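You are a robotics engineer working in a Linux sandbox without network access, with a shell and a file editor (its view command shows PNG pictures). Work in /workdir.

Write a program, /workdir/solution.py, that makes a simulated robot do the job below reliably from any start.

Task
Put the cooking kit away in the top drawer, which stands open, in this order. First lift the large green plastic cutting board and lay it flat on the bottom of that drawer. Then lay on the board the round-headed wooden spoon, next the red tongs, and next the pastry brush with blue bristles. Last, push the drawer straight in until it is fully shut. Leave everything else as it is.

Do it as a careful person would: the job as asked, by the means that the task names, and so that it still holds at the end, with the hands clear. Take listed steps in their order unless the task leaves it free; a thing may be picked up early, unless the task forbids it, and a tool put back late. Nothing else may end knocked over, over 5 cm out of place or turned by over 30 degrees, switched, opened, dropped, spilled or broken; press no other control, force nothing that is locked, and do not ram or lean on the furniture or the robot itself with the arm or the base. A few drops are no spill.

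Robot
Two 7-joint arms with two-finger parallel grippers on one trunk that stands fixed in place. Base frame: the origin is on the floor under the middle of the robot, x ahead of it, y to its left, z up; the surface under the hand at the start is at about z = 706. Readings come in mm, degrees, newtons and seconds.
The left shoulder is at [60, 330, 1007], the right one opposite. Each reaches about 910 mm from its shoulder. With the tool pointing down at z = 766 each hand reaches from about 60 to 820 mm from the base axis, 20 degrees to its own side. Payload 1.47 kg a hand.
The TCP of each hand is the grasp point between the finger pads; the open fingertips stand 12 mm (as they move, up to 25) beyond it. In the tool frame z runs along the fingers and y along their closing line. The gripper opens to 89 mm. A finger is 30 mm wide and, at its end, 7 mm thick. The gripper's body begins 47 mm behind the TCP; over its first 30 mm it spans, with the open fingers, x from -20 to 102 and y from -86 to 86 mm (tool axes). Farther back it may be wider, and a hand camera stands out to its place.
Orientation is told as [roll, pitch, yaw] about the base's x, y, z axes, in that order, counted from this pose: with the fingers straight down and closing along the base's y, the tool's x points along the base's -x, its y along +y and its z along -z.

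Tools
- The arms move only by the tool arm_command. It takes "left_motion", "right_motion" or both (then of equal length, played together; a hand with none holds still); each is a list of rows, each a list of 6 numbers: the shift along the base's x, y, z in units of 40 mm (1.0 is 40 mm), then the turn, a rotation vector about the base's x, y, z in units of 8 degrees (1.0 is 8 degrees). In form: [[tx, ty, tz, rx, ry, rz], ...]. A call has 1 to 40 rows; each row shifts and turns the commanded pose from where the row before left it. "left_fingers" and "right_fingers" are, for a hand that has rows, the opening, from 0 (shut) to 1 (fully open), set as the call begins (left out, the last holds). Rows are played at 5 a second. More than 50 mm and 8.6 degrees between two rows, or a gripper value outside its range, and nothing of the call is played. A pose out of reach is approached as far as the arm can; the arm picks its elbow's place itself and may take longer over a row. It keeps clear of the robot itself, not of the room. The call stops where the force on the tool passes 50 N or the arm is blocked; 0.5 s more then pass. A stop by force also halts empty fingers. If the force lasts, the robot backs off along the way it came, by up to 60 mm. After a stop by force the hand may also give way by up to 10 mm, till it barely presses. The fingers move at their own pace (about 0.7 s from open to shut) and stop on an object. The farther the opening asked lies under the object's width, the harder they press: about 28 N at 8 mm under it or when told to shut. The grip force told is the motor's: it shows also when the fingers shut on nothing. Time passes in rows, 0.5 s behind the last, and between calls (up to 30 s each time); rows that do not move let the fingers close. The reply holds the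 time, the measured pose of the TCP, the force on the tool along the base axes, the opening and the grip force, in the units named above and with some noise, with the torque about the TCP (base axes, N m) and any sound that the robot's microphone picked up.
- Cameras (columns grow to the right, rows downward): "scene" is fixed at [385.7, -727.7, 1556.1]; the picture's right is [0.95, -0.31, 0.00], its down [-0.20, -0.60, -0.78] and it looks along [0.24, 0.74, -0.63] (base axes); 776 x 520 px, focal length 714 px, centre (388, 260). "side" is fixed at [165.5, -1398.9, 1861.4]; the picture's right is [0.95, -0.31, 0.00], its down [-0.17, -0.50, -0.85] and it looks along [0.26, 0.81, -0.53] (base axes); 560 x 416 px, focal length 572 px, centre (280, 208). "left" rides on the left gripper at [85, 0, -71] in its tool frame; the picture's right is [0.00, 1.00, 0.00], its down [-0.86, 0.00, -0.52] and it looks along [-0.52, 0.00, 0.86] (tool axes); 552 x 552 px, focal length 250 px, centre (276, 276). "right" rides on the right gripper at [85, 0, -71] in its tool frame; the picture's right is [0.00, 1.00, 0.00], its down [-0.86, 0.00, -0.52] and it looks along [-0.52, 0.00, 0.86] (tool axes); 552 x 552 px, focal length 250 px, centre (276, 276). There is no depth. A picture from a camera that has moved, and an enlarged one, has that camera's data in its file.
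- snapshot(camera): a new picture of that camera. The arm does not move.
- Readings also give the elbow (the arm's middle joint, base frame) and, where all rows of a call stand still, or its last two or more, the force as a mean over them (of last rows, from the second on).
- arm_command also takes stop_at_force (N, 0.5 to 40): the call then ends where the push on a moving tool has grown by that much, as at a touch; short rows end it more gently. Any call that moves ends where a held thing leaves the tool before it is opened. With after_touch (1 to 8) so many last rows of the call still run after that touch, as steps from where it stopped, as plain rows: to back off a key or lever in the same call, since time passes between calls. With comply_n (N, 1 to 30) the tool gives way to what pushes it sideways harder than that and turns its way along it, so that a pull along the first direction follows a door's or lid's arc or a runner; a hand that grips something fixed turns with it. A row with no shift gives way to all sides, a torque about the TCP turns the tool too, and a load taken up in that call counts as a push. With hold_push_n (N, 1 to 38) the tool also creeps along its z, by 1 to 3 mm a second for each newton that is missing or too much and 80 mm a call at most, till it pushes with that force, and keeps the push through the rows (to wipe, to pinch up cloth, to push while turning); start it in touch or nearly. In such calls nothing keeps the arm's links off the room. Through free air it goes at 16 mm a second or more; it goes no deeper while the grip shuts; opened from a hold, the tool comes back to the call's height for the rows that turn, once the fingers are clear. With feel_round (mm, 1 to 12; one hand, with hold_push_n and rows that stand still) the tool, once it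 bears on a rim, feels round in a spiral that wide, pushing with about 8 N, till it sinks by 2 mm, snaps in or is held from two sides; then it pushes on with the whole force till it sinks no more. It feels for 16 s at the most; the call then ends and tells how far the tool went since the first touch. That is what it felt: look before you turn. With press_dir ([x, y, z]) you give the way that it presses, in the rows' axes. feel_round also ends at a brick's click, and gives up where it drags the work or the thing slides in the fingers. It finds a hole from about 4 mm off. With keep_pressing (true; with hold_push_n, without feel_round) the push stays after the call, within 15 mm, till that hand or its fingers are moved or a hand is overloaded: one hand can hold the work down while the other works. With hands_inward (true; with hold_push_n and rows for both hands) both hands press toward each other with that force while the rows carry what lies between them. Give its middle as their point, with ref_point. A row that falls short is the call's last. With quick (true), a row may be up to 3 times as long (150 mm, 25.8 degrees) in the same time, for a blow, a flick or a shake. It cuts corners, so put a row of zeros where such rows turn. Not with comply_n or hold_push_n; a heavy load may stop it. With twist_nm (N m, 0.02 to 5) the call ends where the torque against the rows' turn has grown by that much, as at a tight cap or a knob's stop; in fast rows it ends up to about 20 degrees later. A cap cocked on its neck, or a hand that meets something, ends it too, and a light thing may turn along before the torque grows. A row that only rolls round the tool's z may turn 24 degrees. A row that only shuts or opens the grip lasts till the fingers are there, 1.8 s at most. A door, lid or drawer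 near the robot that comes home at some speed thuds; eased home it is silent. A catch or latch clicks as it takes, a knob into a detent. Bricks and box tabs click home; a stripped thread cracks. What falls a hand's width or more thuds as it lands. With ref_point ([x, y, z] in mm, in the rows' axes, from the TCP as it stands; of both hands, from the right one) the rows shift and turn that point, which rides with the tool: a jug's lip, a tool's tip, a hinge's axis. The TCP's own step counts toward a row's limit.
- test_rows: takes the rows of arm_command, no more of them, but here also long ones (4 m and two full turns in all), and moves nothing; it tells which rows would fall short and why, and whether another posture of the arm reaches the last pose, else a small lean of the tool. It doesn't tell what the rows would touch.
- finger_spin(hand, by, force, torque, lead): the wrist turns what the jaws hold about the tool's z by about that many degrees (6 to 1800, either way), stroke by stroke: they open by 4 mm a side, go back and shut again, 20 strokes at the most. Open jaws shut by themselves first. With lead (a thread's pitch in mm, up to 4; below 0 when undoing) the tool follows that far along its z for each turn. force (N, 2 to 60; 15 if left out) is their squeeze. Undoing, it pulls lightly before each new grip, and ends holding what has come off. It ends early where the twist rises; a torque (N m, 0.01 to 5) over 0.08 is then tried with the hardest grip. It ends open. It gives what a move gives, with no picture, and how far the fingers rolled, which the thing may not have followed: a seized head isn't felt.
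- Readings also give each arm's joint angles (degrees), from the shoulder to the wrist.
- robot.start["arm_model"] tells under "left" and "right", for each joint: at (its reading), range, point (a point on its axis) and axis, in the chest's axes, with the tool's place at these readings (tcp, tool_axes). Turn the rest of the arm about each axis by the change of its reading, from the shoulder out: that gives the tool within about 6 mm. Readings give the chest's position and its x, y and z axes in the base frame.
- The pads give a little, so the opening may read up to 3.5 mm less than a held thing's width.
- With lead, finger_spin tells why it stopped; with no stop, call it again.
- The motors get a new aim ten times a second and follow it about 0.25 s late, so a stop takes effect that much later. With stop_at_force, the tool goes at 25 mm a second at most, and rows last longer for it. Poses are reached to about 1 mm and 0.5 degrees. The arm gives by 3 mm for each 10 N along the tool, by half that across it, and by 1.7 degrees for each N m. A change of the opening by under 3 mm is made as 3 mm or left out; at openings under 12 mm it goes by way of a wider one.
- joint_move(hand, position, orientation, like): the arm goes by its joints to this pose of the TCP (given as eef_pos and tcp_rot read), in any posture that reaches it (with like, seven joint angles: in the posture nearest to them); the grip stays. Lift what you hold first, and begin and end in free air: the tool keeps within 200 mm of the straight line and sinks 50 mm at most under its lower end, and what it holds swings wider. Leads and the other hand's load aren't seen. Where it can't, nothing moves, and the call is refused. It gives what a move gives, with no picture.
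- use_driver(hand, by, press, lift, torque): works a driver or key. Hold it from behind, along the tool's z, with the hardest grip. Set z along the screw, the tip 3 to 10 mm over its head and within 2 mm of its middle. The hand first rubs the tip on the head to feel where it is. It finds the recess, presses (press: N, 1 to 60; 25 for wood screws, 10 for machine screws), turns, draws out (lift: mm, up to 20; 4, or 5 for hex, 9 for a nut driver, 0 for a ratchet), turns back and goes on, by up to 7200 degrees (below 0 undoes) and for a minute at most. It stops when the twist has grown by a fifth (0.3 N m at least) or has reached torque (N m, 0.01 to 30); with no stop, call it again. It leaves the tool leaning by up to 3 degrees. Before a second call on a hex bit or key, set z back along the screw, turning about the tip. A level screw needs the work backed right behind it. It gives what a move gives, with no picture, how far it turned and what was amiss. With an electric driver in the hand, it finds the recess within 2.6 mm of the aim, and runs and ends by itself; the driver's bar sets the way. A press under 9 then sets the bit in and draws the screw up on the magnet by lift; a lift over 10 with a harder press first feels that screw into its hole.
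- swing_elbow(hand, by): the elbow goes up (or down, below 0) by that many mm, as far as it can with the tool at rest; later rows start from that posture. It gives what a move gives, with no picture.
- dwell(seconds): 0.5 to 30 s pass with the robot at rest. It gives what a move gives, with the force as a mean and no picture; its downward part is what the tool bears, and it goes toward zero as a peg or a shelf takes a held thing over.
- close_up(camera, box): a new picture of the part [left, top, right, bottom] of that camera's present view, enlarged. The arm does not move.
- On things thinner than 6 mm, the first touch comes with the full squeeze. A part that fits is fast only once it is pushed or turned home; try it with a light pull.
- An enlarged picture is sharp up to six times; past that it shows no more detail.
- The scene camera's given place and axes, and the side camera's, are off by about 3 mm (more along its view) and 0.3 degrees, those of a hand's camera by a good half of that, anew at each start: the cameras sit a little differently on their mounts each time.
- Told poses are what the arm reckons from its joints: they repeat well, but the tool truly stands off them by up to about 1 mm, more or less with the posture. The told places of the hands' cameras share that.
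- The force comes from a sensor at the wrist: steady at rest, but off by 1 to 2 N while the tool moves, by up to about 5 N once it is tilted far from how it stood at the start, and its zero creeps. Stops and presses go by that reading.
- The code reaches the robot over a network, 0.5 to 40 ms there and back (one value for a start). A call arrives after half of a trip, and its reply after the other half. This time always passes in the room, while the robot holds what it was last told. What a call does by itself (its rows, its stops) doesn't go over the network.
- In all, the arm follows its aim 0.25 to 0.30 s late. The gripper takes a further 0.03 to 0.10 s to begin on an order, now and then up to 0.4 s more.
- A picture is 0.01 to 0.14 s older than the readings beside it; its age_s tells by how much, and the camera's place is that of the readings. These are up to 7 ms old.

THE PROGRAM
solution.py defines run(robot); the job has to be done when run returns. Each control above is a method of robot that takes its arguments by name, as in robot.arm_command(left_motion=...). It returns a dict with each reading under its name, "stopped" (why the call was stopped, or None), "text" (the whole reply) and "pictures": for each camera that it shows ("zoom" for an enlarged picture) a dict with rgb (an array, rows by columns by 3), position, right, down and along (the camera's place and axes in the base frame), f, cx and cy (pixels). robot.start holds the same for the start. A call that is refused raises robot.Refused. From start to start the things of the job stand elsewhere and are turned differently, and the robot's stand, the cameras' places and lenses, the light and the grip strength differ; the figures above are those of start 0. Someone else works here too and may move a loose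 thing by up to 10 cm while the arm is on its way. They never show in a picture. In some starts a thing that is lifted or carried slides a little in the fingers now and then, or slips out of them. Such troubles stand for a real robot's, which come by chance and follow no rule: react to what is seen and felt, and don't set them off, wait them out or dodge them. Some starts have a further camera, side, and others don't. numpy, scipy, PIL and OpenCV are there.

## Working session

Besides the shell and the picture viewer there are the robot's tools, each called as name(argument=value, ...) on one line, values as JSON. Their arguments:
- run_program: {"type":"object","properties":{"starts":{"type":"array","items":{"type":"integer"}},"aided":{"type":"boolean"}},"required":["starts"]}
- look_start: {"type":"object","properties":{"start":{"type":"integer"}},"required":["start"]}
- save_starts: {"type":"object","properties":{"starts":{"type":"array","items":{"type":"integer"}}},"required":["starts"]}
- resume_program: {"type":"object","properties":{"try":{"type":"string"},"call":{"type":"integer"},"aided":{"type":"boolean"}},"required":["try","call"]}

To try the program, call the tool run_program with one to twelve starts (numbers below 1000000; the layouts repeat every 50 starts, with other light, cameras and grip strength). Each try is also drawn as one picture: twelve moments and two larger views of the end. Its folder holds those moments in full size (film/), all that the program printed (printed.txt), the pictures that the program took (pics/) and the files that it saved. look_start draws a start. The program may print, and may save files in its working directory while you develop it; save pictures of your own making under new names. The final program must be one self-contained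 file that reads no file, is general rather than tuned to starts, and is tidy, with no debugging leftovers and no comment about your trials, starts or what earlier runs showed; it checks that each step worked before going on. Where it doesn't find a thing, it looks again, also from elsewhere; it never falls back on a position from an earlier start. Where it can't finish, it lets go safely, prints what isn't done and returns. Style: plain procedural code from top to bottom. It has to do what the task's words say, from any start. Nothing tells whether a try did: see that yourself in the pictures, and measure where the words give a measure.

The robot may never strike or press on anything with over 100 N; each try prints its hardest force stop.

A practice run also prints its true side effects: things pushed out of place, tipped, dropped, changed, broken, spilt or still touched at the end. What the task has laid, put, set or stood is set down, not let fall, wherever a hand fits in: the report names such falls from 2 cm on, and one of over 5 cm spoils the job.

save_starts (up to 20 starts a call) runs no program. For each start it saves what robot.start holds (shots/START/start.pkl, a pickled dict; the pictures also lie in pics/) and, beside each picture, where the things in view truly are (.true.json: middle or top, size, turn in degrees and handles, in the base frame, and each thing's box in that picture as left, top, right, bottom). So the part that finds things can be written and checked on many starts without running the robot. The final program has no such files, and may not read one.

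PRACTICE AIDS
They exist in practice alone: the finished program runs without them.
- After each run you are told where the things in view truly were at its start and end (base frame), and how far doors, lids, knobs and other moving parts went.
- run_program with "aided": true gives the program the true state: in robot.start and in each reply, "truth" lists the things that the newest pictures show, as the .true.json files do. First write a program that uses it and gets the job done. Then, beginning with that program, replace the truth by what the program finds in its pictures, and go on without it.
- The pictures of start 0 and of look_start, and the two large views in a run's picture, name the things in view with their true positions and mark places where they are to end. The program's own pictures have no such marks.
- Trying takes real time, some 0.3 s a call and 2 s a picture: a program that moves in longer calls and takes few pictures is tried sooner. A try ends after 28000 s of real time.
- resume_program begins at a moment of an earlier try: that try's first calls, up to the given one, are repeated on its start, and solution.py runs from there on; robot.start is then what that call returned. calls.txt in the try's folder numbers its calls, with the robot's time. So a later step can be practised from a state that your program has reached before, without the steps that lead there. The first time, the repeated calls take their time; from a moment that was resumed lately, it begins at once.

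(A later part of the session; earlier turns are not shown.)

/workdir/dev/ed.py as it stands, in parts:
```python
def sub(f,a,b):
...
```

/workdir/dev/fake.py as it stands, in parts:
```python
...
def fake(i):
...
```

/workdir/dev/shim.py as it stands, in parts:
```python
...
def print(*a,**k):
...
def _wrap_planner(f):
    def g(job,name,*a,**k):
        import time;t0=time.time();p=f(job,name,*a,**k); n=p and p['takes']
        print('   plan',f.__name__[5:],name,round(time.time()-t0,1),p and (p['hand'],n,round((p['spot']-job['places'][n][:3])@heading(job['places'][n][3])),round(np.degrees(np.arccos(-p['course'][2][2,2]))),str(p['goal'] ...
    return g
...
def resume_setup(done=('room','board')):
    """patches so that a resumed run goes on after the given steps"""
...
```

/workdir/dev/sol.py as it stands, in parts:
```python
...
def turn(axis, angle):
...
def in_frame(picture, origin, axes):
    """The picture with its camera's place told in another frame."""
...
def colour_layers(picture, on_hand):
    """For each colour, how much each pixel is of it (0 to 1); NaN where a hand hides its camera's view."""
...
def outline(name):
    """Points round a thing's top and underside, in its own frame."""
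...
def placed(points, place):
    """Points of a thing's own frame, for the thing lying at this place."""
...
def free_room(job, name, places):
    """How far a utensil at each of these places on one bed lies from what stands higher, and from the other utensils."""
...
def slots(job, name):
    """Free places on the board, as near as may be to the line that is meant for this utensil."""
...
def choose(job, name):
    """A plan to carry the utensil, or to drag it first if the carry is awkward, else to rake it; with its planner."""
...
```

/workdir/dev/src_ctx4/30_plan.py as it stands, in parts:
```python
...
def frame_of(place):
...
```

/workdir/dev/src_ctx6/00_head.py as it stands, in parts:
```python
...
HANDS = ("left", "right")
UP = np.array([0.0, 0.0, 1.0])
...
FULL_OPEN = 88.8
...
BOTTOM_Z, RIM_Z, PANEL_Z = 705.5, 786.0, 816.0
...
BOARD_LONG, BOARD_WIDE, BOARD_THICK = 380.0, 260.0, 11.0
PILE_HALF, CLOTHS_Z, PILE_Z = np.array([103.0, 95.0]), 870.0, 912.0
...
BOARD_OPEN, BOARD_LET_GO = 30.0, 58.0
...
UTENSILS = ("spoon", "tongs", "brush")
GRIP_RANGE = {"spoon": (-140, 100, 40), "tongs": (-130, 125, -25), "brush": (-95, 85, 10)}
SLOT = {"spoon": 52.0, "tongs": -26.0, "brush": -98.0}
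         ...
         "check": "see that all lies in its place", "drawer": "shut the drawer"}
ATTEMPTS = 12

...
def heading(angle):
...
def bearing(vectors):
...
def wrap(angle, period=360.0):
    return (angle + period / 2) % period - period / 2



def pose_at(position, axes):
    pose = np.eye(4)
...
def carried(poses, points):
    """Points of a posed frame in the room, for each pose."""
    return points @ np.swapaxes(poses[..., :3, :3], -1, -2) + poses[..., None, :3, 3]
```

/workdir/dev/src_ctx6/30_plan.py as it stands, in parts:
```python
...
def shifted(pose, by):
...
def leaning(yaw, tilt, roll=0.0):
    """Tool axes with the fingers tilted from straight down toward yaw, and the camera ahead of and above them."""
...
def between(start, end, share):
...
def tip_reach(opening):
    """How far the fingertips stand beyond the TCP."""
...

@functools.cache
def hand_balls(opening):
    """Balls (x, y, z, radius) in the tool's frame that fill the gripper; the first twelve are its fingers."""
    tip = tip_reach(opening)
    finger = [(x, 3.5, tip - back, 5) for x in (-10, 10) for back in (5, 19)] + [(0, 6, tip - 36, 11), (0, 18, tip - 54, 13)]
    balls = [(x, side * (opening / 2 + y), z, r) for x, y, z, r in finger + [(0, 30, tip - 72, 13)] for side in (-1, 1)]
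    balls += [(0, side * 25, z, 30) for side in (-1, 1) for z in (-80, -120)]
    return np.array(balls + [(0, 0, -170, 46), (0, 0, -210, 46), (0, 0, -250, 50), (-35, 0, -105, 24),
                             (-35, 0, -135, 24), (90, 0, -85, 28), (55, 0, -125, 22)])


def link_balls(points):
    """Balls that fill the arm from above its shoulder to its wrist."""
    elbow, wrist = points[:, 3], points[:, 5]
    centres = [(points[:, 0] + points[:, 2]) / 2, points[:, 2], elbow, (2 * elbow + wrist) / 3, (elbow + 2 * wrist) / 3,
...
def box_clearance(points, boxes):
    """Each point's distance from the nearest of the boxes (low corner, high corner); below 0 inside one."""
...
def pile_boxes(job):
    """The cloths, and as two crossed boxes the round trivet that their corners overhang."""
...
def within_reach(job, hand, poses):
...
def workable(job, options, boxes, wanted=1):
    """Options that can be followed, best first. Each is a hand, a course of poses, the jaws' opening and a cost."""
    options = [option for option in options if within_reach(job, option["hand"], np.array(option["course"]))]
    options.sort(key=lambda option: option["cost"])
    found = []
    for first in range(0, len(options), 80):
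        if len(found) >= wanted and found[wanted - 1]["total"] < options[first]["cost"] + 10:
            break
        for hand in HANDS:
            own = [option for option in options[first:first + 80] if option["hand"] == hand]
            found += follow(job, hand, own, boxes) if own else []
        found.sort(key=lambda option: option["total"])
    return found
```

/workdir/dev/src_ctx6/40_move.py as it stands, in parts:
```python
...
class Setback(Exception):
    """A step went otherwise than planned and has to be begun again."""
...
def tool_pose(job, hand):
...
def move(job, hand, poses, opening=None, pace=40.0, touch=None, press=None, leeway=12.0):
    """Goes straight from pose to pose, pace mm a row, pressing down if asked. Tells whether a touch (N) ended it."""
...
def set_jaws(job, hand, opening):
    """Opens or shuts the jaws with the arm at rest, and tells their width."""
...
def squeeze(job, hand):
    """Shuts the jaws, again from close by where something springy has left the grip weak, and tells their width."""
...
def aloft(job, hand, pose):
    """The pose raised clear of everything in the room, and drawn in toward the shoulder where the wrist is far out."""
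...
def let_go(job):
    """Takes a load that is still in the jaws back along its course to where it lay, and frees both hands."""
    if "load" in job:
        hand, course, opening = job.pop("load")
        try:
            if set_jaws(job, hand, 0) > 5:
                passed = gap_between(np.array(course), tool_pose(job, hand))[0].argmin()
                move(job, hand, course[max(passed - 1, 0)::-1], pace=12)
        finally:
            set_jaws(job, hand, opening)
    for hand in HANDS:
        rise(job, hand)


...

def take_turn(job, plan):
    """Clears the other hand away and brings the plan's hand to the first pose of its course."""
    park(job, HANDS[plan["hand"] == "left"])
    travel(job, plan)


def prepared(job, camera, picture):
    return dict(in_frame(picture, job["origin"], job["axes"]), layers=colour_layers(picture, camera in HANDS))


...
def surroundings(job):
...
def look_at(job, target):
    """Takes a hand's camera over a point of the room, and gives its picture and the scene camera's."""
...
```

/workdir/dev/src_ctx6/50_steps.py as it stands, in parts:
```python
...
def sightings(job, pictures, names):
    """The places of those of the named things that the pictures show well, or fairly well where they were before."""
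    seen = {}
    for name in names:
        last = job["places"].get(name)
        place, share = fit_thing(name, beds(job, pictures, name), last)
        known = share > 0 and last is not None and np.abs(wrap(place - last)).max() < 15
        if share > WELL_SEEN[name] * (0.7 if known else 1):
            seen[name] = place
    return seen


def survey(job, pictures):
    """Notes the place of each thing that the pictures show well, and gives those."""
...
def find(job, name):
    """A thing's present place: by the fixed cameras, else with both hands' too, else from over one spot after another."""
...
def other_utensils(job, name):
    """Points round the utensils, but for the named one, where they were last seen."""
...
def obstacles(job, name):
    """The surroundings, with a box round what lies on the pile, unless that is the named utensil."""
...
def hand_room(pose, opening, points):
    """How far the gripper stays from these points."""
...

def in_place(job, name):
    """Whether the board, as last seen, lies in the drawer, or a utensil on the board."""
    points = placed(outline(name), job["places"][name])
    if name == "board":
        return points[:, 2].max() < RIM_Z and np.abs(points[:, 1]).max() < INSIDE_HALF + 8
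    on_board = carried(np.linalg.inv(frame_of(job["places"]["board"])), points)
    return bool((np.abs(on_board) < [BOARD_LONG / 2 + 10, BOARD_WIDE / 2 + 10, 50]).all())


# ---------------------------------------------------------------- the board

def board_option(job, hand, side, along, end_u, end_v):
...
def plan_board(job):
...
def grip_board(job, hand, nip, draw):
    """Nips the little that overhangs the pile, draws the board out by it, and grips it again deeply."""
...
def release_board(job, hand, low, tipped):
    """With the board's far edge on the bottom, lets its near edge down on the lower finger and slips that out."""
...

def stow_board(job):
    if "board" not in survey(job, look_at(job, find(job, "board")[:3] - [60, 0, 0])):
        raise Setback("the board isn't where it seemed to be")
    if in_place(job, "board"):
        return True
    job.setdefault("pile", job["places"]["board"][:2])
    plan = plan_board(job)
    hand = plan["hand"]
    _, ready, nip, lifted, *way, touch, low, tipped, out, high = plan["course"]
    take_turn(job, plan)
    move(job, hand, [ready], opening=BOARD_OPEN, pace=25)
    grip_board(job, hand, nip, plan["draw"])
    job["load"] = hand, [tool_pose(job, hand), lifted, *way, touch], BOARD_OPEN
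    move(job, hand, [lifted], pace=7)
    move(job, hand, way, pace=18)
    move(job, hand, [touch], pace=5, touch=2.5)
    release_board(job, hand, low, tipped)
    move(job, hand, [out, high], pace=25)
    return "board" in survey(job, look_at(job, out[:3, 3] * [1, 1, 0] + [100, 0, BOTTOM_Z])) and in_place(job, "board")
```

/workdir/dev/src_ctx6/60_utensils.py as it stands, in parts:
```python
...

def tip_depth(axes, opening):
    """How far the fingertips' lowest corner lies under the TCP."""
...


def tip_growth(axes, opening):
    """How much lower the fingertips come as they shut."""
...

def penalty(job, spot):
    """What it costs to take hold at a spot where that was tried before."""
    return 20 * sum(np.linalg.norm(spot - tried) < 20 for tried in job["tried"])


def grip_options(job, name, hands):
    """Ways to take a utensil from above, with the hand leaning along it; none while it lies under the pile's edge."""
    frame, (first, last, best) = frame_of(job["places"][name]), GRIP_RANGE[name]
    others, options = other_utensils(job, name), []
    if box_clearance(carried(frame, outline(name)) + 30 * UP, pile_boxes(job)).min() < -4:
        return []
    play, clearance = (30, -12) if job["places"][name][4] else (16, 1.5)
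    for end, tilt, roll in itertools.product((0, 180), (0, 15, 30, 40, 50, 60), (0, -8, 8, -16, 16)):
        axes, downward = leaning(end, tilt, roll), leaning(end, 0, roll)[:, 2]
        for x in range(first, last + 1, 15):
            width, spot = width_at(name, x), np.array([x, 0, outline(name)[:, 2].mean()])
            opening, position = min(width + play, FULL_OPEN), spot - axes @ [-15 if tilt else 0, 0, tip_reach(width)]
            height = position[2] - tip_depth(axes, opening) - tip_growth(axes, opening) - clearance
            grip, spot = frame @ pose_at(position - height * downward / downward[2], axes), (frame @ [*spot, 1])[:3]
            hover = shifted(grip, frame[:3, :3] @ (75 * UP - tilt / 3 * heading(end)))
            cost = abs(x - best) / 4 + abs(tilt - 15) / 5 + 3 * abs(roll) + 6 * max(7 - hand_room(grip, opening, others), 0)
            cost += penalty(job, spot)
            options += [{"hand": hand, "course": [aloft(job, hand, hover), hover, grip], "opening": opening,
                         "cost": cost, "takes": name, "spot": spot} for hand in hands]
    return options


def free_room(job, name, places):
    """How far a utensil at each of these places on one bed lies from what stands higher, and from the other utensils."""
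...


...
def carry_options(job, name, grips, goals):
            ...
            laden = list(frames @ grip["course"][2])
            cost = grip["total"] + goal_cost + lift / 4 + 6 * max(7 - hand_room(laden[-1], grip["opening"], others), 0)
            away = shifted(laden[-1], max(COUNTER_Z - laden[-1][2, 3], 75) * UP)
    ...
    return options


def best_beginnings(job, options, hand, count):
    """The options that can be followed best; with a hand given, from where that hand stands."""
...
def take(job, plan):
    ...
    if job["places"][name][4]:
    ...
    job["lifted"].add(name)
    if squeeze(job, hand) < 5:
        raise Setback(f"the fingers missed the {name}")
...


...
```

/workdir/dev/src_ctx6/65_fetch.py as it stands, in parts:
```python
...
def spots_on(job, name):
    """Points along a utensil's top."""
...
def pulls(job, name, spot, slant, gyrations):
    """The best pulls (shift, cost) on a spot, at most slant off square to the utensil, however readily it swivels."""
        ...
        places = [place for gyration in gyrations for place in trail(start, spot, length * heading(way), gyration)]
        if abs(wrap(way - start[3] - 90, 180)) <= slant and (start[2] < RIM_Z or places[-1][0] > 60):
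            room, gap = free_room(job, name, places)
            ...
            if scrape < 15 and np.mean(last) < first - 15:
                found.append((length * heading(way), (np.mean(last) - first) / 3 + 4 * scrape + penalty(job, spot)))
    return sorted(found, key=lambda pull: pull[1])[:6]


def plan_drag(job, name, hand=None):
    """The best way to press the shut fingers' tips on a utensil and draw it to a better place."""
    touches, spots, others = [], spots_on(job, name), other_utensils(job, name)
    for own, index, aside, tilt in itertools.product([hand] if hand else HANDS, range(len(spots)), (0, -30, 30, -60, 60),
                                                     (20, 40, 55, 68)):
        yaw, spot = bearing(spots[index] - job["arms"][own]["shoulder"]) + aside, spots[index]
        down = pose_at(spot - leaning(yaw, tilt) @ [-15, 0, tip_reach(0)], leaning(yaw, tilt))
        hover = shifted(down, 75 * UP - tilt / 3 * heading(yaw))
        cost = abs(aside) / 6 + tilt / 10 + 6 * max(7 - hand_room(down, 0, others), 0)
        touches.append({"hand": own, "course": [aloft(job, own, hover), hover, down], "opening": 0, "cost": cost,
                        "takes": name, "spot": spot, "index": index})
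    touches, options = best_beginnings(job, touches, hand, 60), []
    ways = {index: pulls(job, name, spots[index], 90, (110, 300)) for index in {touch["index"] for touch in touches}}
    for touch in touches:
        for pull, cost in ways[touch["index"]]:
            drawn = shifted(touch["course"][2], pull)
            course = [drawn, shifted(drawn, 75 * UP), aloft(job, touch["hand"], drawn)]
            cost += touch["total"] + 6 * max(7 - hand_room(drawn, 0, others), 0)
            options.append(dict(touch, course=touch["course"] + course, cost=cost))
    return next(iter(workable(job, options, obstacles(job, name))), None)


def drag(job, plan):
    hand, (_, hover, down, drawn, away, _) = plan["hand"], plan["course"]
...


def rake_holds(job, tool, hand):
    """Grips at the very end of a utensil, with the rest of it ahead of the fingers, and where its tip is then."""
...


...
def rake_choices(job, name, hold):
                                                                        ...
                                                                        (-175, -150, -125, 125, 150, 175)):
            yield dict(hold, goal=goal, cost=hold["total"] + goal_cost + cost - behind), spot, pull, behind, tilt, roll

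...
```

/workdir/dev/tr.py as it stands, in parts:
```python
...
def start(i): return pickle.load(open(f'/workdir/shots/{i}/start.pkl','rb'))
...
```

```bash
cd /workdir; grep -E " arm |TRUE|!" runs/045_start22/log.txt | cut -c1-125 | head -24; cat dev/ed.py; cat dev/fake.py; cat dev/t_plan.py
```

```text
   TRUE board [-41.  -8. 711.] yaw -90.0 tilt 0 [705.0, 716.0] 3 
  [7] 83s arm l [-122.2   -7.5  763.9] t15 y0 F [0.3 0.1 0.3] w 0.0 22.1 q [ 42  44   2  91 -21  36  60]   
  [8] 85s arm l [-122.5   -7.7  743.1] t15 y0 F [-0.1  0.2  0.7] w 0.0 21.8 q [ 42  46   2  91 -21  34  60]  stopped in row 9
  [9] 86s arm l [-122.2   -8.   743.1] t15 y0 F [-2.   2.2  6.3] w 0.0 21.3 q [ 42  46   2  91 -21  34  60]   
  [10] 89s arm l [-156.5   -9.4  743. ] t16 y-1 F [ 4.3 -0.5  9.8] w 0.0 21.1 q [ 46  42   0  98 -23  30  65]   
! press 10 [4.3, -0.5, 9.8]
  [11] 90s arm l [-128.3   -6.2  810. ] t14 y1 F [0.7 0.1 0.1] w 0.0 22.0 q [ 42  38   3  92 -19  41  58]   
! board [-70.  -11.  716.5 -90.    0. ] [513.0, -99.0, 706.0]
  [14] 93s arm l [-151.7  -11.4  763.5] t15 y1 F [ 0.6 -0.1 -0.1] w 0.0 21.9 q [ 45  41   2  97 -22  34  63]   
  [15] 95s arm l [-151.7  -11.1  743.1] t15 y1 F [0.4 0.1 0.5] w 0.0 21.2 q [ 45  43   1  96 -22  32  64]  stopped in row 10 
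  [16] 96s arm l [-150.9  -12.3  743. ] t15 y0 F [-2.2  2.5  9.4] w 0.0 20.9 q [ 45  44   1  96 -22  32  63]   
  [17] 99s arm l [-181.8  -15.5  743. ] t16 y-3 F [ 5.7  1.2 21.1] w 0.0 21.0 q [ 49  40  -1 103 -24  28  69]   
! press 20 [5.7, 1.2, 21.1]
  [18] 100s arm l [-161.4   -7.4  801.1] t14 y3 F [-0.1  0.2  0.4] w 0.0 22.4 q [ 44  36   3  98 -19  39  60]   
  [19] 102s arm l [-161.6   -6.5  875. ] t14 y3 F [ 0.3  0.  -0.3] w 0.0 21.7 q [ 44  29   4  96 -17  48  57]   
  [20] 104s arm l [-233.    73.6 1060.2] t14 y3 F [ 0.  -0.1  0. ] w 0.0 21.7 q [ 42   0   6 104 -12  67  51]   
   TRUE board [-81. -15. 711.] yaw -89.0 tilt 0 [705.0, 716.0] 23 
  [26] 113s arm l [-163.2  -14.5  763. ] t15 y1 F [ 0.3 -0.1  0.9] w 0.0 21.9 q [ 46  38   3 102 -24  33  68]   
  [27] 115s arm l [-162.9  -14.9  743.2] t15 y1 F [0.3 0.2 0.6] w 0.0 21.8 q [ 46  41   2 101 -25  31  69]  stopped in row 9 
  [28] 116s arm l [-162.3  -15.7  743. ] t15 y0 F [-0.4  1.3  6. ] w 0.0 21.0 q [ 46  41   2 101 -25  30  69]   
  [29] 119s arm l [-198.5  -16.2  743.2] t15 y-1 F [2.9 0.2 9.2] w 0.0 21.4 q [ 50  37   1 107 -27  28  74]   
! press 10 [2.9, 0.2, 9.2]
  [30] 121s arm l [-167.2  -13.2  811.7] t15 y-0 F [ 0.1 -0.1  0.1] w 0.0 21.6 q [ 45  32   4 102 -22  38  64]   
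! board [-112.   -17.   716.5  -89.     0. ] [494.0, -99.0, 706.0]
def sub(f,a,b):
    f='/workdir/src/'+f if '/' not in f else f
    s=open(f).read(); assert s.count(a)==1,(f,a,s.count(a)); open(f,'w').write(s.replace(a,b))
def between(f,a,b,new):
    f='/workdir/src/'+f if '/' not in f else f
    s=open(f).read(); i=s.index(a); j=s.index(b,i) if b else len(s); open(f,'w').write(s[:i]+new+s[j:])
import sys,time; sys.path.insert(0,'/workdir/dev')
import sol; from sol import *; from tr import *; from wire import W
np.set_printoptions(precision=1,suppress=True,linewidth=170)
N={'board':'plastic board','spoon':'wooden spoon','tongs':'tongs','brush':'pastry brush'}
class Rb: pass
def fake(i):
    s=start(i);o,R=W(i);o=o+R[:,0]*157;T=truth(i);y0=np.degrees(np.arctan2(R[1,0],R[0,0]))
    rb=Rb();rb.start=s;job={'robot':rb,'reading':dict(s),'places':{},'tried':[],'lifted':set(),'done':[],'panel':-439.}
    set_room(job,o,y0)
    for n in N:
        t=T[N[n]];c=(t['centre']-o)@R;yaw=t['yaw']-y0
        if n=='tongs': c=c-turn('z',yaw)@[10,14,0]
        job['places'][n]=np.array([c[0],c[1],912 if n=='board' else 850,yaw,0])
    job['pile']=job['places']['board'][:2].copy()
    def trav(job,plan): job['reading'][plan['hand']+'_joint angles']=plan['posture']
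    sol.travel=trav
    for h in HANDS: park(job,h)
    return job
def why(job,opt,boxes):
    hand=opt['hand'];arm=job['arms'][hand];body=body_balls(job,hand);C=np.array(opt['course']);ws=np.broadcast_to(opt['opening'],len(C))
    for q in (postures(arm,C[:1])[0] if 'posture' not in opt else [opt['posture']]):
        q=q[None];out=[]
        for leg in range(len(C)-1):
            worst=[0,999,999,999,999];inf=['']*5
            for s in np.linspace(0,1,12):
                T=between(C[leg:leg+1],C[leg+1:leg+2],s);q=settle(arm,q,T,3)
                P,_,t=arm_at(arm,q);sp=np.minimum(q-arm['range'][:,0],arm['range'][:,1]-q)[0];sp[3]=min(sp[3],q[0,3]-ELBOW_STRAIGHT)
                L,r=link_balls(P);g=hand_balls(ws[leg+1]);c=np.vstack([L[0],carried(t[0],g[:,:3])]);r=np.r_[r,g[:,3]]
                room=box_clearance(c,boxes)-r;b=(ball_clearance(c,body)-r)[4:]
                d=gap_between(t,T)[0][0]
                if d>2: out.append(f'{leg}:miss{d:.0f}')
                elif sp.min()<8: out.append(f'{leg}:J{sp.argmin()+1}')
                elif room.min()<0: out.append(f'{leg}:box b{room.argmin()} {room.min():.0f} {c[room.argmin()]}')
                elif b.min()<0: out.append(f'{leg}:body b{b.argmin()+4} {b.min():.0f}')
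                else: continue
                break
        print('      ',q[0],out)
from fake import *
for i in map(int,sys.argv[1:]):
    job=fake(i);t=time.time();out=f'{i} '
    try: p=plan_board(job); out+=f"board {p['hand'][0]} {p['total']:.0f} ({time.time()-t:.0f}s)"
    except Setback: out+='BOARD NONE'
    job['places']['board']=np.array([-124,0,705.5,90.,0])
    for n in UTENSILS:
        for k in range(4):
            t=time.time();p=plan_carry(job,n);pl=job['places'][n]
            if not p: out+=f' | {n} NONE';break
            out+=f" | {n[:2]} {p['hand'][0]} x{(p['spot']-pl[:3])@heading(pl[3]):.0f} t{np.degrees(np.arccos(-p['course'][2][2,2])):.0f} l{p['course'][3][2,3]-p['course'][2][2,3]:.0f} {p['goal'][[0,1,3]].round().astype(int)} c{p['total']:.0f} ({time.time()-t:.0f}s)"
            job['places'][n]=p['goal']
            if p['goal'][2]<800: break
        else: out+=' LOOP'
        if job['places'][n][2]>800: job['places'][n]=slots(job,n)[0][0]
    try: p=plan_shut(job); out+=f" | shut {p['hand'][0]} {p['total']:.0f}"
    except Setback: out+=' SHUT NONE'
    print(out,flush=True)
```

```bash
cd /workdir/dev; cat > e1.py <<'E'
from ed import *
sub('00_head.py','''GRIP_RANGE = {"spoon": (-140, 100, 40), "tongs": (-130, 125, -25), "brush": (-95, 85, 10)}''',
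'''GRIP_RANGE = {"spoon": (-125, 100, 40), "tongs": (-130, 125, -25), "brush": (-80, 85, 10)}''')
sub('00_head.py','ATTEMPTS = 12','ATTEMPTS = 16')
sub('00_head.py','''period / 2



''','''period / 2


''')
sub('00_head.py','''poses[..., None, :3, 3]
''','''poses[..., None, :3, 3]

''')
# options that were tried too often are dropped
sub('30_plan.py','''    options = [option for option in options if within_reach(job, option["hand"], np.array(option["course"]))]
    options.sort(key=lambda option: option["cost"])
''','''    options = [o for o in options if np.isfinite(o["cost"]) and within_reach(job, o["hand"], np.array(o["course"]))]
    options.sort(key=lambda option: option["cost"])
''')
sub('60_utensils.py','''def penalty(job, spot):
    """What it costs to take hold at a spot where that was tried before."""
    return 20 * sum(np.linalg.norm(spot - tried) < 20 for tried in job["tried"])


''','')
sub('50_steps.py','''def in_place(job, name):''','''def penalty(job, spot):
    """What it costs to take hold at a spot where that was tried before; after three tries the spot is given up."""
    tries = sum(np.linalg.norm(spot - tried) < 20 for tried in job["tried"])
    return 20 * tries if tries < 3 else np.inf


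def in_place(job, name):''')
# a hand camera's fix outlasts the fixed cameras' confirmation
sub('40_move.py','''    return dict(in_frame(picture, job["origin"], job["axes"]), layers=colour_layers(picture, camera in HANDS))''',
'''    on_hand = camera in HANDS
    return dict(in_frame(picture, job["origin"], job["axes"]), on_hand=on_hand, layers=colour_layers(picture, on_hand))''')
sub('50_steps.py','''    """The places of those of the named things that the pictures show well, or fairly well where they were before."""
''','''    """The places of those of the named things that the pictures show well, or fairly well where they were before.

    The fixed cameras are too far off to better a known place; they only bear it out.
    """
''')
sub('50_steps.py','''            seen[name] = place
''','''            seen[name] = last if known and not any(picture["on_hand"] for picture in pictures) else place
''')
# shared fingertip touch
sub('40_move.py','''def take_turn(job, plan):''','''def take_turn(job, plan):''')
between('65_fetch.py','def drag(job, plan):','def rake_holds','')
sub('50_steps.py','''# ---------------------------------------------------------------- the board
''','''# ---------------------------------------------------------------- dragging with the fingertips

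def touch_option(job, hand, spot, aside, tilt):
    """A course that sets the shut fingers' tips on a spot, leaning to one side of the line from the shoulder."""
    yaw = bearing(spot - job["arms"][hand]["shoulder"]) + aside
    down = pose_at(spot - leaning(yaw, tilt) @ [-15, 0, tip_reach(0)], leaning(yaw, tilt))
    hover = shifted(down, 75 * UP - tilt / 3 * heading(yaw))
    return {"hand": hand, "course": [aloft(job, hand, hover), hover, down], "opening": 0, "spot": spot,
            "cost": abs(aside) / 6 + tilt / 10 + penalty(job, spot)}


def drag_option(job, touch, pull):
    """The course of a touch, carried on by a pull and up again."""
    drawn = shifted(touch["course"][2], pull)
    return dict(touch, course=[*touch["course"], drawn, shifted(drawn, 75 * UP), aloft(job, touch["hand"], drawn)])


def drag(job, plan, press=5):
    hand, (_, hover, down, drawn, away, _) = plan["hand"], plan["course"]
    move(job, hand, [hover, shifted(down, 20 * UP)], opening=0, pace=12)
    move(job, hand, [shifted(down, -20 * UP)], pace=3, touch=4)
    move(job, hand, [shifted(tool_pose(job, hand), (drawn - down)[:3, 3])], pace=5, press=press, leeway=35)
    move(job, hand, [away], pace=15)


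# ---------------------------------------------------------------- the board
''')
between('50_steps.py','def stow_board(job):',None,'''def lay_board(job):
    job.setdefault("pile", job["places"]["board"][:2])
    plan = plan_board(job)
    hand = plan["hand"]
    _, ready, nip, lifted, *way, touch, low, tipped, out, high = plan["course"]
    take_turn(job, plan)
    move(job, hand, [ready], opening=BOARD_OPEN, pace=25)
    grip_board(job, hand, nip, plan["draw"])
    job["load"] = hand, [tool_pose(job, hand), lifted, *way, touch], BOARD_OPEN
    move(job, hand, [lifted], pace=7)
    move(job, hand, way, pace=18)
    move(job, hand, [touch], pace=5, touch=2.5)
    release_board(job, hand, low, tipped)
    move(job, hand, [out, high], pace=25)
    survey(job, look_at(job, out[:3, 3] * [1, 1, 0] + [100, 0, BOTTOM_Z]))


def plans_to_uncover(job):
    """Ways to drag the board forward in the drawer; none unless the counter overhangs too much of it."""
    middle = job["places"]["board"][:3] + BOARD_THICK * UP
    if middle[0] < -100:
        return []
    pull = (np.array([-140, 0, 0]) - middle) * [1, 1, 0]
    spot = middle + 95 * pull / np.linalg.norm(pull)
    touches = [touch_option(job, hand, spot, aside, tilt)
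               for hand, aside, tilt in itertools.product(HANDS, (0, -30, 30), (15, 30, 0))]
    return workable(job, [drag_option(job, touch, pull) for touch in touches], surroundings(job))


def stow_board(job):
    if "board" not in survey(job, look_at(job, find(job, "board")[:3] - [60, 0, 0])):
        raise Setback("the board isn't where it seemed to be")
    if not in_place(job, "board"):
        lay_board(job)
    if in_place(job, "board") and (plans := plans_to_uncover(job)):
        job["tried"].append(plans[0]["spot"])
        take_turn(job, plans[0])
        drag(job, plans[0], press=10)
        return False
    return in_place(job, "board")
''')
between('65_fetch.py','def plan_drag','def rake_holds','''def plan_drag(job, name, hand=None):
    """The best way to drag a utensil to a better place: by pressing on it, or the tongs from between their arms."""
    spots, slant, others = spots_on(job, name), 90, other_utensils(job, name)
    if name == "tongs":
        spots, slant = placed(np.array([(x, 0, 4) for x in (60, 90, 120)]), job["places"][name]), 45
    touches = []
    for own, index, aside, tilt in itertools.product([hand] if hand else HANDS, range(len(spots)),
                                                     (0, -30, 30, -60, 60), (20, 40, 55, 68)):
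        touches.append(dict(touch_option(job, own, spots[index], aside, tilt), takes=name, index=index))
        touches[-1]["cost"] += 6 * max(7 - hand_room(touches[-1]["course"][2], 0, others), 0)
    touches, options = best_beginnings(job, touches, hand, 60), []
    ways = {index: pulls(job, name, spots[index], slant, (110, 300)) for index in {touch["index"] for touch in touches}}
    for touch in touches:
        for pull, cost in ways[touch["index"]]:
            option = drag_option(job, touch, pull)
            crowding = 6 * max(7 - hand_room(option["course"][3], 0, others), 0)
            options.append(dict(option, cost=touch["total"] + cost + crowding))
    return next(iter(workable(job, options, obstacles(job, name))), None)


''')
sub('65_fetch.py','''(start[2] < RIM_Z or places[-1][0] > 60)''','''(start[2] < RIM_Z or start[2] < PILE_Z and places[-1][0] > 60)''')
sub('65_fetch.py''','''(np.mean(last) - first) / 3 + 4 * scrape + penalty(job, spot)))''','''(np.mean(last) - first) / 3 + 4 * scrape))''')
sub('65_fetch.py','''            yield dict(hold, goal=goal, cost=hold["total"] + goal_cost + cost - behind), spot, pull, behind, tilt, roll''',
'''            cost += hold["total"] + goal_cost + penalty(job, spot) - behind
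            yield dict(hold, goal=goal, cost=cost), spot, pull, behind, tilt, roll''')
# grips on one arm of the tongs
between('60_utensils.py','@functools.cache\ndef width_at','def tip_depth','''@functools.cache
def grip_spots(name):
    """Where the jaws can take a utensil, the tongs also by one arm: (x, y, z), the turn there, the width, a cost."""
    points, (first, last, best) = outline(name), GRIP_RANGE[name]
    z, spots = points[:, 2].mean(), []
    for x in range(first, last + 1, 15):
        width = round(2 * np.abs(points[np.abs(points[:, 0] - x) < 22, 1]).max()) + 4
        spots.append((np.array([x, 0, z]), 0, width, abs(x - best) / 4))
    for x, side in itertools.product((20, 50, 80), (-1, 1)) if name == "tongs" else ():
        spots.append((np.array([x, side * (18.6 + 0.116 * x), z]), side * 6.6, 8, 30 + x / 4))
    return spots


''')
between('60_utensils.py','def grip_options','def free_room','''def grip_options(job, name, hands):
    """Ways to take a utensil from above, with the hand leaning along it; none while it lies under the pile's edge."""
    frame, others, options = frame_of(job["places"][name]), other_utensils(job, name), []
    if box_clearance(carried(frame, outline(name)) + 30 * UP, pile_boxes(job)).min() < -4:
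        return []
    play, clearance = (30, -12) if job["places"][name][4] else (16, 1.5)
    for (spot, swing, width, cost), end, tilt, roll in itertools.product(
            grip_spots(name), (0, 180), (0, 15, 30, 40, 50, 60), (0, -8, 8, -16, 16)):
        axes, downward = leaning(end + swing, tilt, roll), leaning(end + swing, 0, roll)[:, 2]
        opening, position = min(width + play, FULL_OPEN), spot - axes @ [-15 if tilt else 0, 0, tip_reach(width)]
        height = position[2] - tip_depth(axes, opening) - tip_growth(axes, opening) - clearance
        grip, spot = frame @ pose_at(position - height * downward / downward[2], axes), (frame @ [*spot, 1])[:3]
        hover = shifted(grip, frame[:3, :3] @ (75 * UP - tilt / 3 * heading(end)))
        cost += abs(tilt - 15) / 5 + 3 * abs(roll) + crowding(grip, opening, others) + penalty(job, spot)
        options += [{"hand": hand, "course": [aloft(job, hand, hover), hover, grip], "opening": opening,
                     "cost": cost, "takes": name, "spot": spot} for hand in hands]
    return options


''')
sub('50_steps.py','''def penalty(job, spot):''','''def crowding(pose, opening, points):
    """What it costs to have the gripper this near to these points."""
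    return 6 * max(7 - hand_room(pose, opening, points), 0)


def penalty(job, spot):''')
sub('60_utensils.py','''6 * max(7 - hand_room(laden[-1], grip["opening"], others), 0)''','''crowding(laden[-1], grip["opening"], others)''')
sub('65_fetch.py','''6 * max(7 - hand_room(touches[-1]["course"][2], 0, others), 0)''','''crowding(touches[-1]["course"][2], 0, others)''')
sub('65_fetch.py','''            crowding = 6 * max(7 - hand_room(option["course"][3], 0, others), 0)
            options.append(dict(option, cost=touch["total"] + cost + crowding))''','''            options.append(dict(option, cost=touch["total"] + cost + crowding(option["course"][3], 0, others)))''')
sub('60_utensils.py','squeeze(job, hand) < 5','squeeze(job, hand) < 2')
sub('40_move.py','if set_jaws(job, hand, 0) > 5:','if set_jaws(job, hand, 0) > 2:')
sub('/workdir/dev/shim.py',"round(np.degrees(np.arccos(-p['course'][2][2,2])))","round(np.degrees(np.arccos(min(1,-p['course'][2][2,2]))))")
E
python3 e1.py; cd ..; ./mk; cd dev; OMP_NUM_THREADS=1 python3 t_fetch.py 35:tongs 38:tongs 20:tongs 38:spoon 16:spoon
```

```text
1595 solution.py
35:tongs
   plan_drag right tongs x90 t40 c-44 1s pull [-81.3 -81.3   0. ] -> [181.8 -95.7 850.  183.8]
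   plan_carry right tongs x-25 t40 c27 2s -> [-156.     0.   716.5   90. ]
38:tongs
   plan_carry right tongs x-25 t30 c9 1s -> [-156.     0.   716.5   90. ]
20:tongs
   plan_carry right tongs x35 t40 c55 2s -> [-156.     0.   716.5  -90. ]
38:spoon
   plan_drag right spoon x113 t55 c-3 1s pull [-53. -53.   0.] -> [ 315.   -77.   850.  -102.4]
   plan_carry right spoon x25 t41 c91 3s -> [-78.    0.  716.5 -90. ]
16:spoon
   plan_rake right tongs x-73 t60 c-76 15s behind 42 goal [200.  109.  912.  207.1] tip [350.6 -53.6 830. ] pull [-96.2 -96.2   0. ] pitch 34 tilt 70 xz -0.54 -> [ 308.2 -150.5  850.     7. ]
   plan_drag right spoon x-138 t55 c-27 2s pull [-111.1  -29.8    0. ] -> [ 196.4 -175.1  850.     9.2]
   plan_carry right spoon x-125 t15 c57 2s -> [-78.    0.  716.5  90. ]
```

```bash
cd /workdir/dev; cat > t_arm.py <<'E'
from fake import *
rng=np.random.default_rng(int(sys.argv[1]))
for k in range(24):
    i=int(rng.integers(40)); job=fake(i); job['places']['board']=np.array([-130,0,705.5,90.,0]); job['places']['spoon']=slots(job,'spoon')[0][0]
    for _ in range(100):
        pl=job['places']['tongs']+[*rng.uniform(-70,70,2),0,0,0]
        if np.min(free_room(job,'tongs',[pl]))>3 and pl[0]>40: break
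    job['places']['tongs']=pl
    p,f,_=choose(job,'tongs')
    print(i,pl[[0,1,3]],f.__name__,p and (((p['spot']-pl[:3])@turn('z',pl[3]))[:2],round(p['total'])),flush=True)
E
(OMP_NUM_THREADS=1 python3 t_arm.py 1 > /tmp/a1 2>&1 &  OMP_NUM_THREADS=1 python3 t_arm.py 2 > /tmp/a2 2>&1; wait); cat /tmp/a1 /tmp/a2 | sed -E 's/ +/ /g'
```

```text
18 [ 145.3 -128.5 -176. ] plan_carry (array([35., -0.]), 20)
20 [ 350.6 -182.4 178. ] plan_carry (array([50., 0.]), 44)
3 [ 128.5 -131.7 0. ] plan_carry (array([-25., 0.]), 7)
1 [ 121.2 -150.6 0. ] plan_carry (array([-25., 0.]), 4)
4 [ 111.7 -155.9 0. ] plan_carry (array([-25., 0.]), 5)
12 [ 114.3 -193.1 0. ] plan_carry (array([-25., 0.]), 5)
4 [ 209.6 -159.5 0. ] plan_carry (array([-25., 0.]), 20)
39 [ 123. -167.6 2. ] plan_carry (array([-25., -0.]), 6)
16 [ 186.2 -170.4 176. ] plan_carry (array([20., 0.]), 34)
20 [ 402. -173.5 178. ] plan_carry (array([80., 0.]), 59)
30 [ 386.2 -183. -8. ] plan_carry (array([-40., -0.]), 50)
36 [ 151.5 -202.9 178. ] plan_carry (array([-25., -0.]), 23)
13 [ 164.3 -169.1 4. ] plan_carry (array([-40., -0.]), 10)
33 [ 189.6 -164.4 0. ] plan_carry (array([-25., 0.]), 6)
30 [ 323.3 -190.1 -8. ] plan_carry (array([-40., -0.]), 27)
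31 [ 194.7 -140.4 0. ] plan_carry (array([-70., 0.]), 17)
33 [ 75.8 -169.7 0. ] plan_carry (array([-25., 0.]), 6)
35 [232.1 -71.2 173. ] plan_carry (array([80., 0.]), 35)
27 [ 187.7 -126.1 0. ] plan_carry (array([-25., 0.]), 19)
25 [ 96.1 -192.5 0. ] plan_carry (array([-25., 0.]), 7)
13 [ 152.2 -158.1 4. ] plan_carry (array([-25., -0.]), 7)
35 [215.7 -48.8 173. ] plan_carry (array([20. , 20.9]), 54)
30 [ 311.3 -213.7 -8. ] plan_carry (array([-85., 0.]), 36)
12 [ 128.3 -159.5 0. ] plan_carry (array([-25., 0.]), 5)
33 [ 116.6 -146.1 0. ] plan_carry (array([-25., 0.]), 6)
10 [ 170.6 -124.4 168. ] plan_carry (array([-25., -0.]), 23)
32 [ 44.1 -227.4 -5. ] plan_carry (array([-55., 0.]), 11)
29 [ 113.5 -169. 0. ] plan_carry (array([-25., 0.]), 4)
12 [ 96. -200.4 0. ] plan_carry (array([-25., 0.]), 5)
22 [ 62.2 -95.1 93. ] plan_carry (array([-25., 0.]), 7)
8 [ 210.4 -164.4 0. ] plan_carry (array([-25., 0.]), 20)
25 [ 123.4 -188.5 0. ] plan_carry (array([-25., 0.]), 9)
27 [ 183.6 -216.5 0. ] plan_carry (array([-55., 0.]), 14)
35 [289.8 -86.3 173. ] plan_carry (array([80., 0.]), 48)
19 [ 161.3 -133.8 4. ] plan_carry (array([-55., -0.]), 12)
4 [ 170.2 -142.1 0. ] plan_carry (array([-25., 0.]), 15)
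23 [ 285.1 -156. 181. ] plan_carry (array([-25., -0.]), 13)
25 [ 158.1 -139.3 0. ] plan_carry (array([-40., 0.]), 11)
8 [ 199.9 -174.1 0. ] plan_carry (array([-85., 0.]), 19)
17 [ 191.1 -191.3 0. ] plan_carry (array([-25., 0.]), 12)
3 [ 70.5 -133.8 0. ] plan_carry (array([-25., 0.]), 4)
27 [ 80.4 -162.7 0. ] plan_carry (array([-25., 0.]), 4)
23 [ 353.9 -111.4 181. ] plan_carry (array([ 5., -0.]), 46)
18 [ 139.9 -108. -176. ] plan_carry (array([35., 0.]), 20)
31 [ 182.2 -204. 0. ] plan_carry (array([-70., 0.]), 16)
23 [ 255.7 -204.3 181. ] plan_carry (array([80., -0.]), 33)
19 [ 135.8 -141. 4. ] plan_carry (array([-25., -0.]), 5)
7 [ 97.7 -176.1 -175. ] plan_carry (array([-25., 0.]), 4)
```

```bash
cd /workdir/dev; cat > e2.py <<'E'
from ed import *
between('60_utensils.py','@functools.cache\ndef grip_spots','def tip_depth','''@functools.cache
def width_at(name, x):
    """A utensil's width between the fingers, taken at this point of its length."""
    points = outline(name)
    return round(2 * np.abs(points[np.abs(points[:, 0] - x) < 22, 1]).max()) + 4


''')
between('60_utensils.py','def grip_options','def free_room','''def grip_options(job, name, hands):
    """Ways to take a utensil from above, with the hand leaning along it; none while it lies under the pile's edge."""
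    frame, (first, last, best) = frame_of(job["places"][name]), GRIP_RANGE[name]
    others, options = other_utensils(job, name), []
    if box_clearance(carried(frame, outline(name)) + 30 * UP, pile_boxes(job)).min() < -4:
        return []
    play, clearance = (30, -12) if job["places"][name][4] else (16, 1.5)
    for end, tilt, roll in itertools.product((0, 180), (0, 15, 30, 40, 50, 60), (0, -8, 8, -16, 16)):
        axes, downward = leaning(end, tilt, roll), leaning(end, 0, roll)[:, 2]
        for x in range(first, last + 1, 15):
            width, spot = width_at(name, x), np.array([x, 0, outline(name)[:, 2].mean()])
            opening = min(width + play, FULL_OPEN)
            position = spot - axes @ [-15 if tilt else 0, 0, tip_reach(width)]
            height = position[2] - tip_depth(axes, opening) - tip_growth(axes, opening) - clearance
            grip, spot = frame @ pose_at(position - height * downward / downward[2], axes), (frame @ [*spot, 1])[:3]
            hover = shifted(grip, frame[:3, :3] @ (75 * UP - tilt / 3 * heading(end)))
            cost = abs(x - best) / 4 + abs(tilt - 15) / 5 + 3 * abs(roll)
            cost += crowding(grip, opening, others) + penalty(job, spot)
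            options += [{"hand": hand, "course": [aloft(job, hand, hover), hover, grip], "opening": opening,
                         "cost": cost, "takes": name, "spot": spot} for hand in hands]
    return options


''')
sub('60_utensils.py','squeeze(job, hand) < 2','squeeze(job, hand) < 5')
sub('40_move.py','if set_jaws(job, hand, 0) > 2:','if set_jaws(job, hand, 0) > 5:')
E
python3 e2.py; cd ..; cat > dev/x12.py <<'E'

resume_setup(done=('room',))
E
./mk dev/x12.py
```

```text
1595 solution.py
```

resume_program(try="044_start22", call=36, aided=true)

```text
start 22: the program ran to its end; ended at 938 s after 310 calls; force stops 0; side effects: tongs tipped; picture: runs/046_start22/film.png
truly, at the start (base frame, mm): plastic board middle [870.0, 10.0, 917.0], turned -90.0 degrees; top linen unit drawer inside top [513.0, -99.0, 706.0], turned -90.0 degrees; wooden spoon middle [1064.0, -189.0, 858.0], turned 110.0 degrees; tongs middle [694.0, -174.0, 865.0], turned 93.0 degrees; pastry brush middle [790.0, -350.0, 857.0], turned 0.0 degrees; top linen unit drawer middle [445.0, -99.0, 725.0], slid to 450.0 (shut 0.0, open 495.0)
truly, at the end (base frame, mm): plastic board middle [546.0, -105.0, 711.0], turned -90.0 degrees; top linen unit drawer inside top [512.0, -99.0, 706.0], turned -90.0 degrees; wooden spoon middle [1062.0, -190.0, 858.0], turned 109.0 degrees; tongs middle [616.0, -11.0, 813.0], turned 28.0 degrees; pastry brush middle [790.0, -350.0, 857.0], turned 0.0 degrees; top linen unit drawer middle [444.0, -99.0, 725.0], slid to 451.1 (shut 0.0, open 495.0)
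truly, parts that move: top linen unit drawer slides from 0 (shut) to 495 (open) mm: 450 at the start, 449.7 to 451.1 on the way, 451.1 at the end; second linen unit drawer slides from 0 (shut) to 495 (open) mm: 0 at the start, 0 to 0 on the way, 0 at the end; soap dispenser pump slides from 0 (shut) to 13 (open) mm: -0 at the start, -0 to -0 on the way, -0 at the end
Setback: stopped in row 7 (left hand): the held thing left the tool; the commanded pose is now the measured on
Setback: stopped in row 7 (left hand): the held thing left the tool; the commanded pose is now the measured on
Setback: the fingers missed the tongs.
Setback: the fingers missed the tongs.
Setback: stopped in row 4 (right hand): the held thing left the tool; the commanded pose is now the measured o
Setback: stopped in row 7 (right hand): the held thing left the tool; the commanded pose is now the measured o
Setback: the fingers missed the tongs.
Setback: the fingers missed the tongs.
Setback: the fingers missed the tongs.
Setback: the fingers missed the tongs.
Setback: the fingers missed the tongs.
Setback: the tongs has moved.
Setback: the tongs has moved.
Setback: the spoon can't be got at from here.
Setback: stopped in row 8 (right hand): the held thing left the tool; the commanded pose is now the measured o
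Not done: lay the spoon on the board; lay the tongs on the board; lay the brush on the board; see that all lie
```

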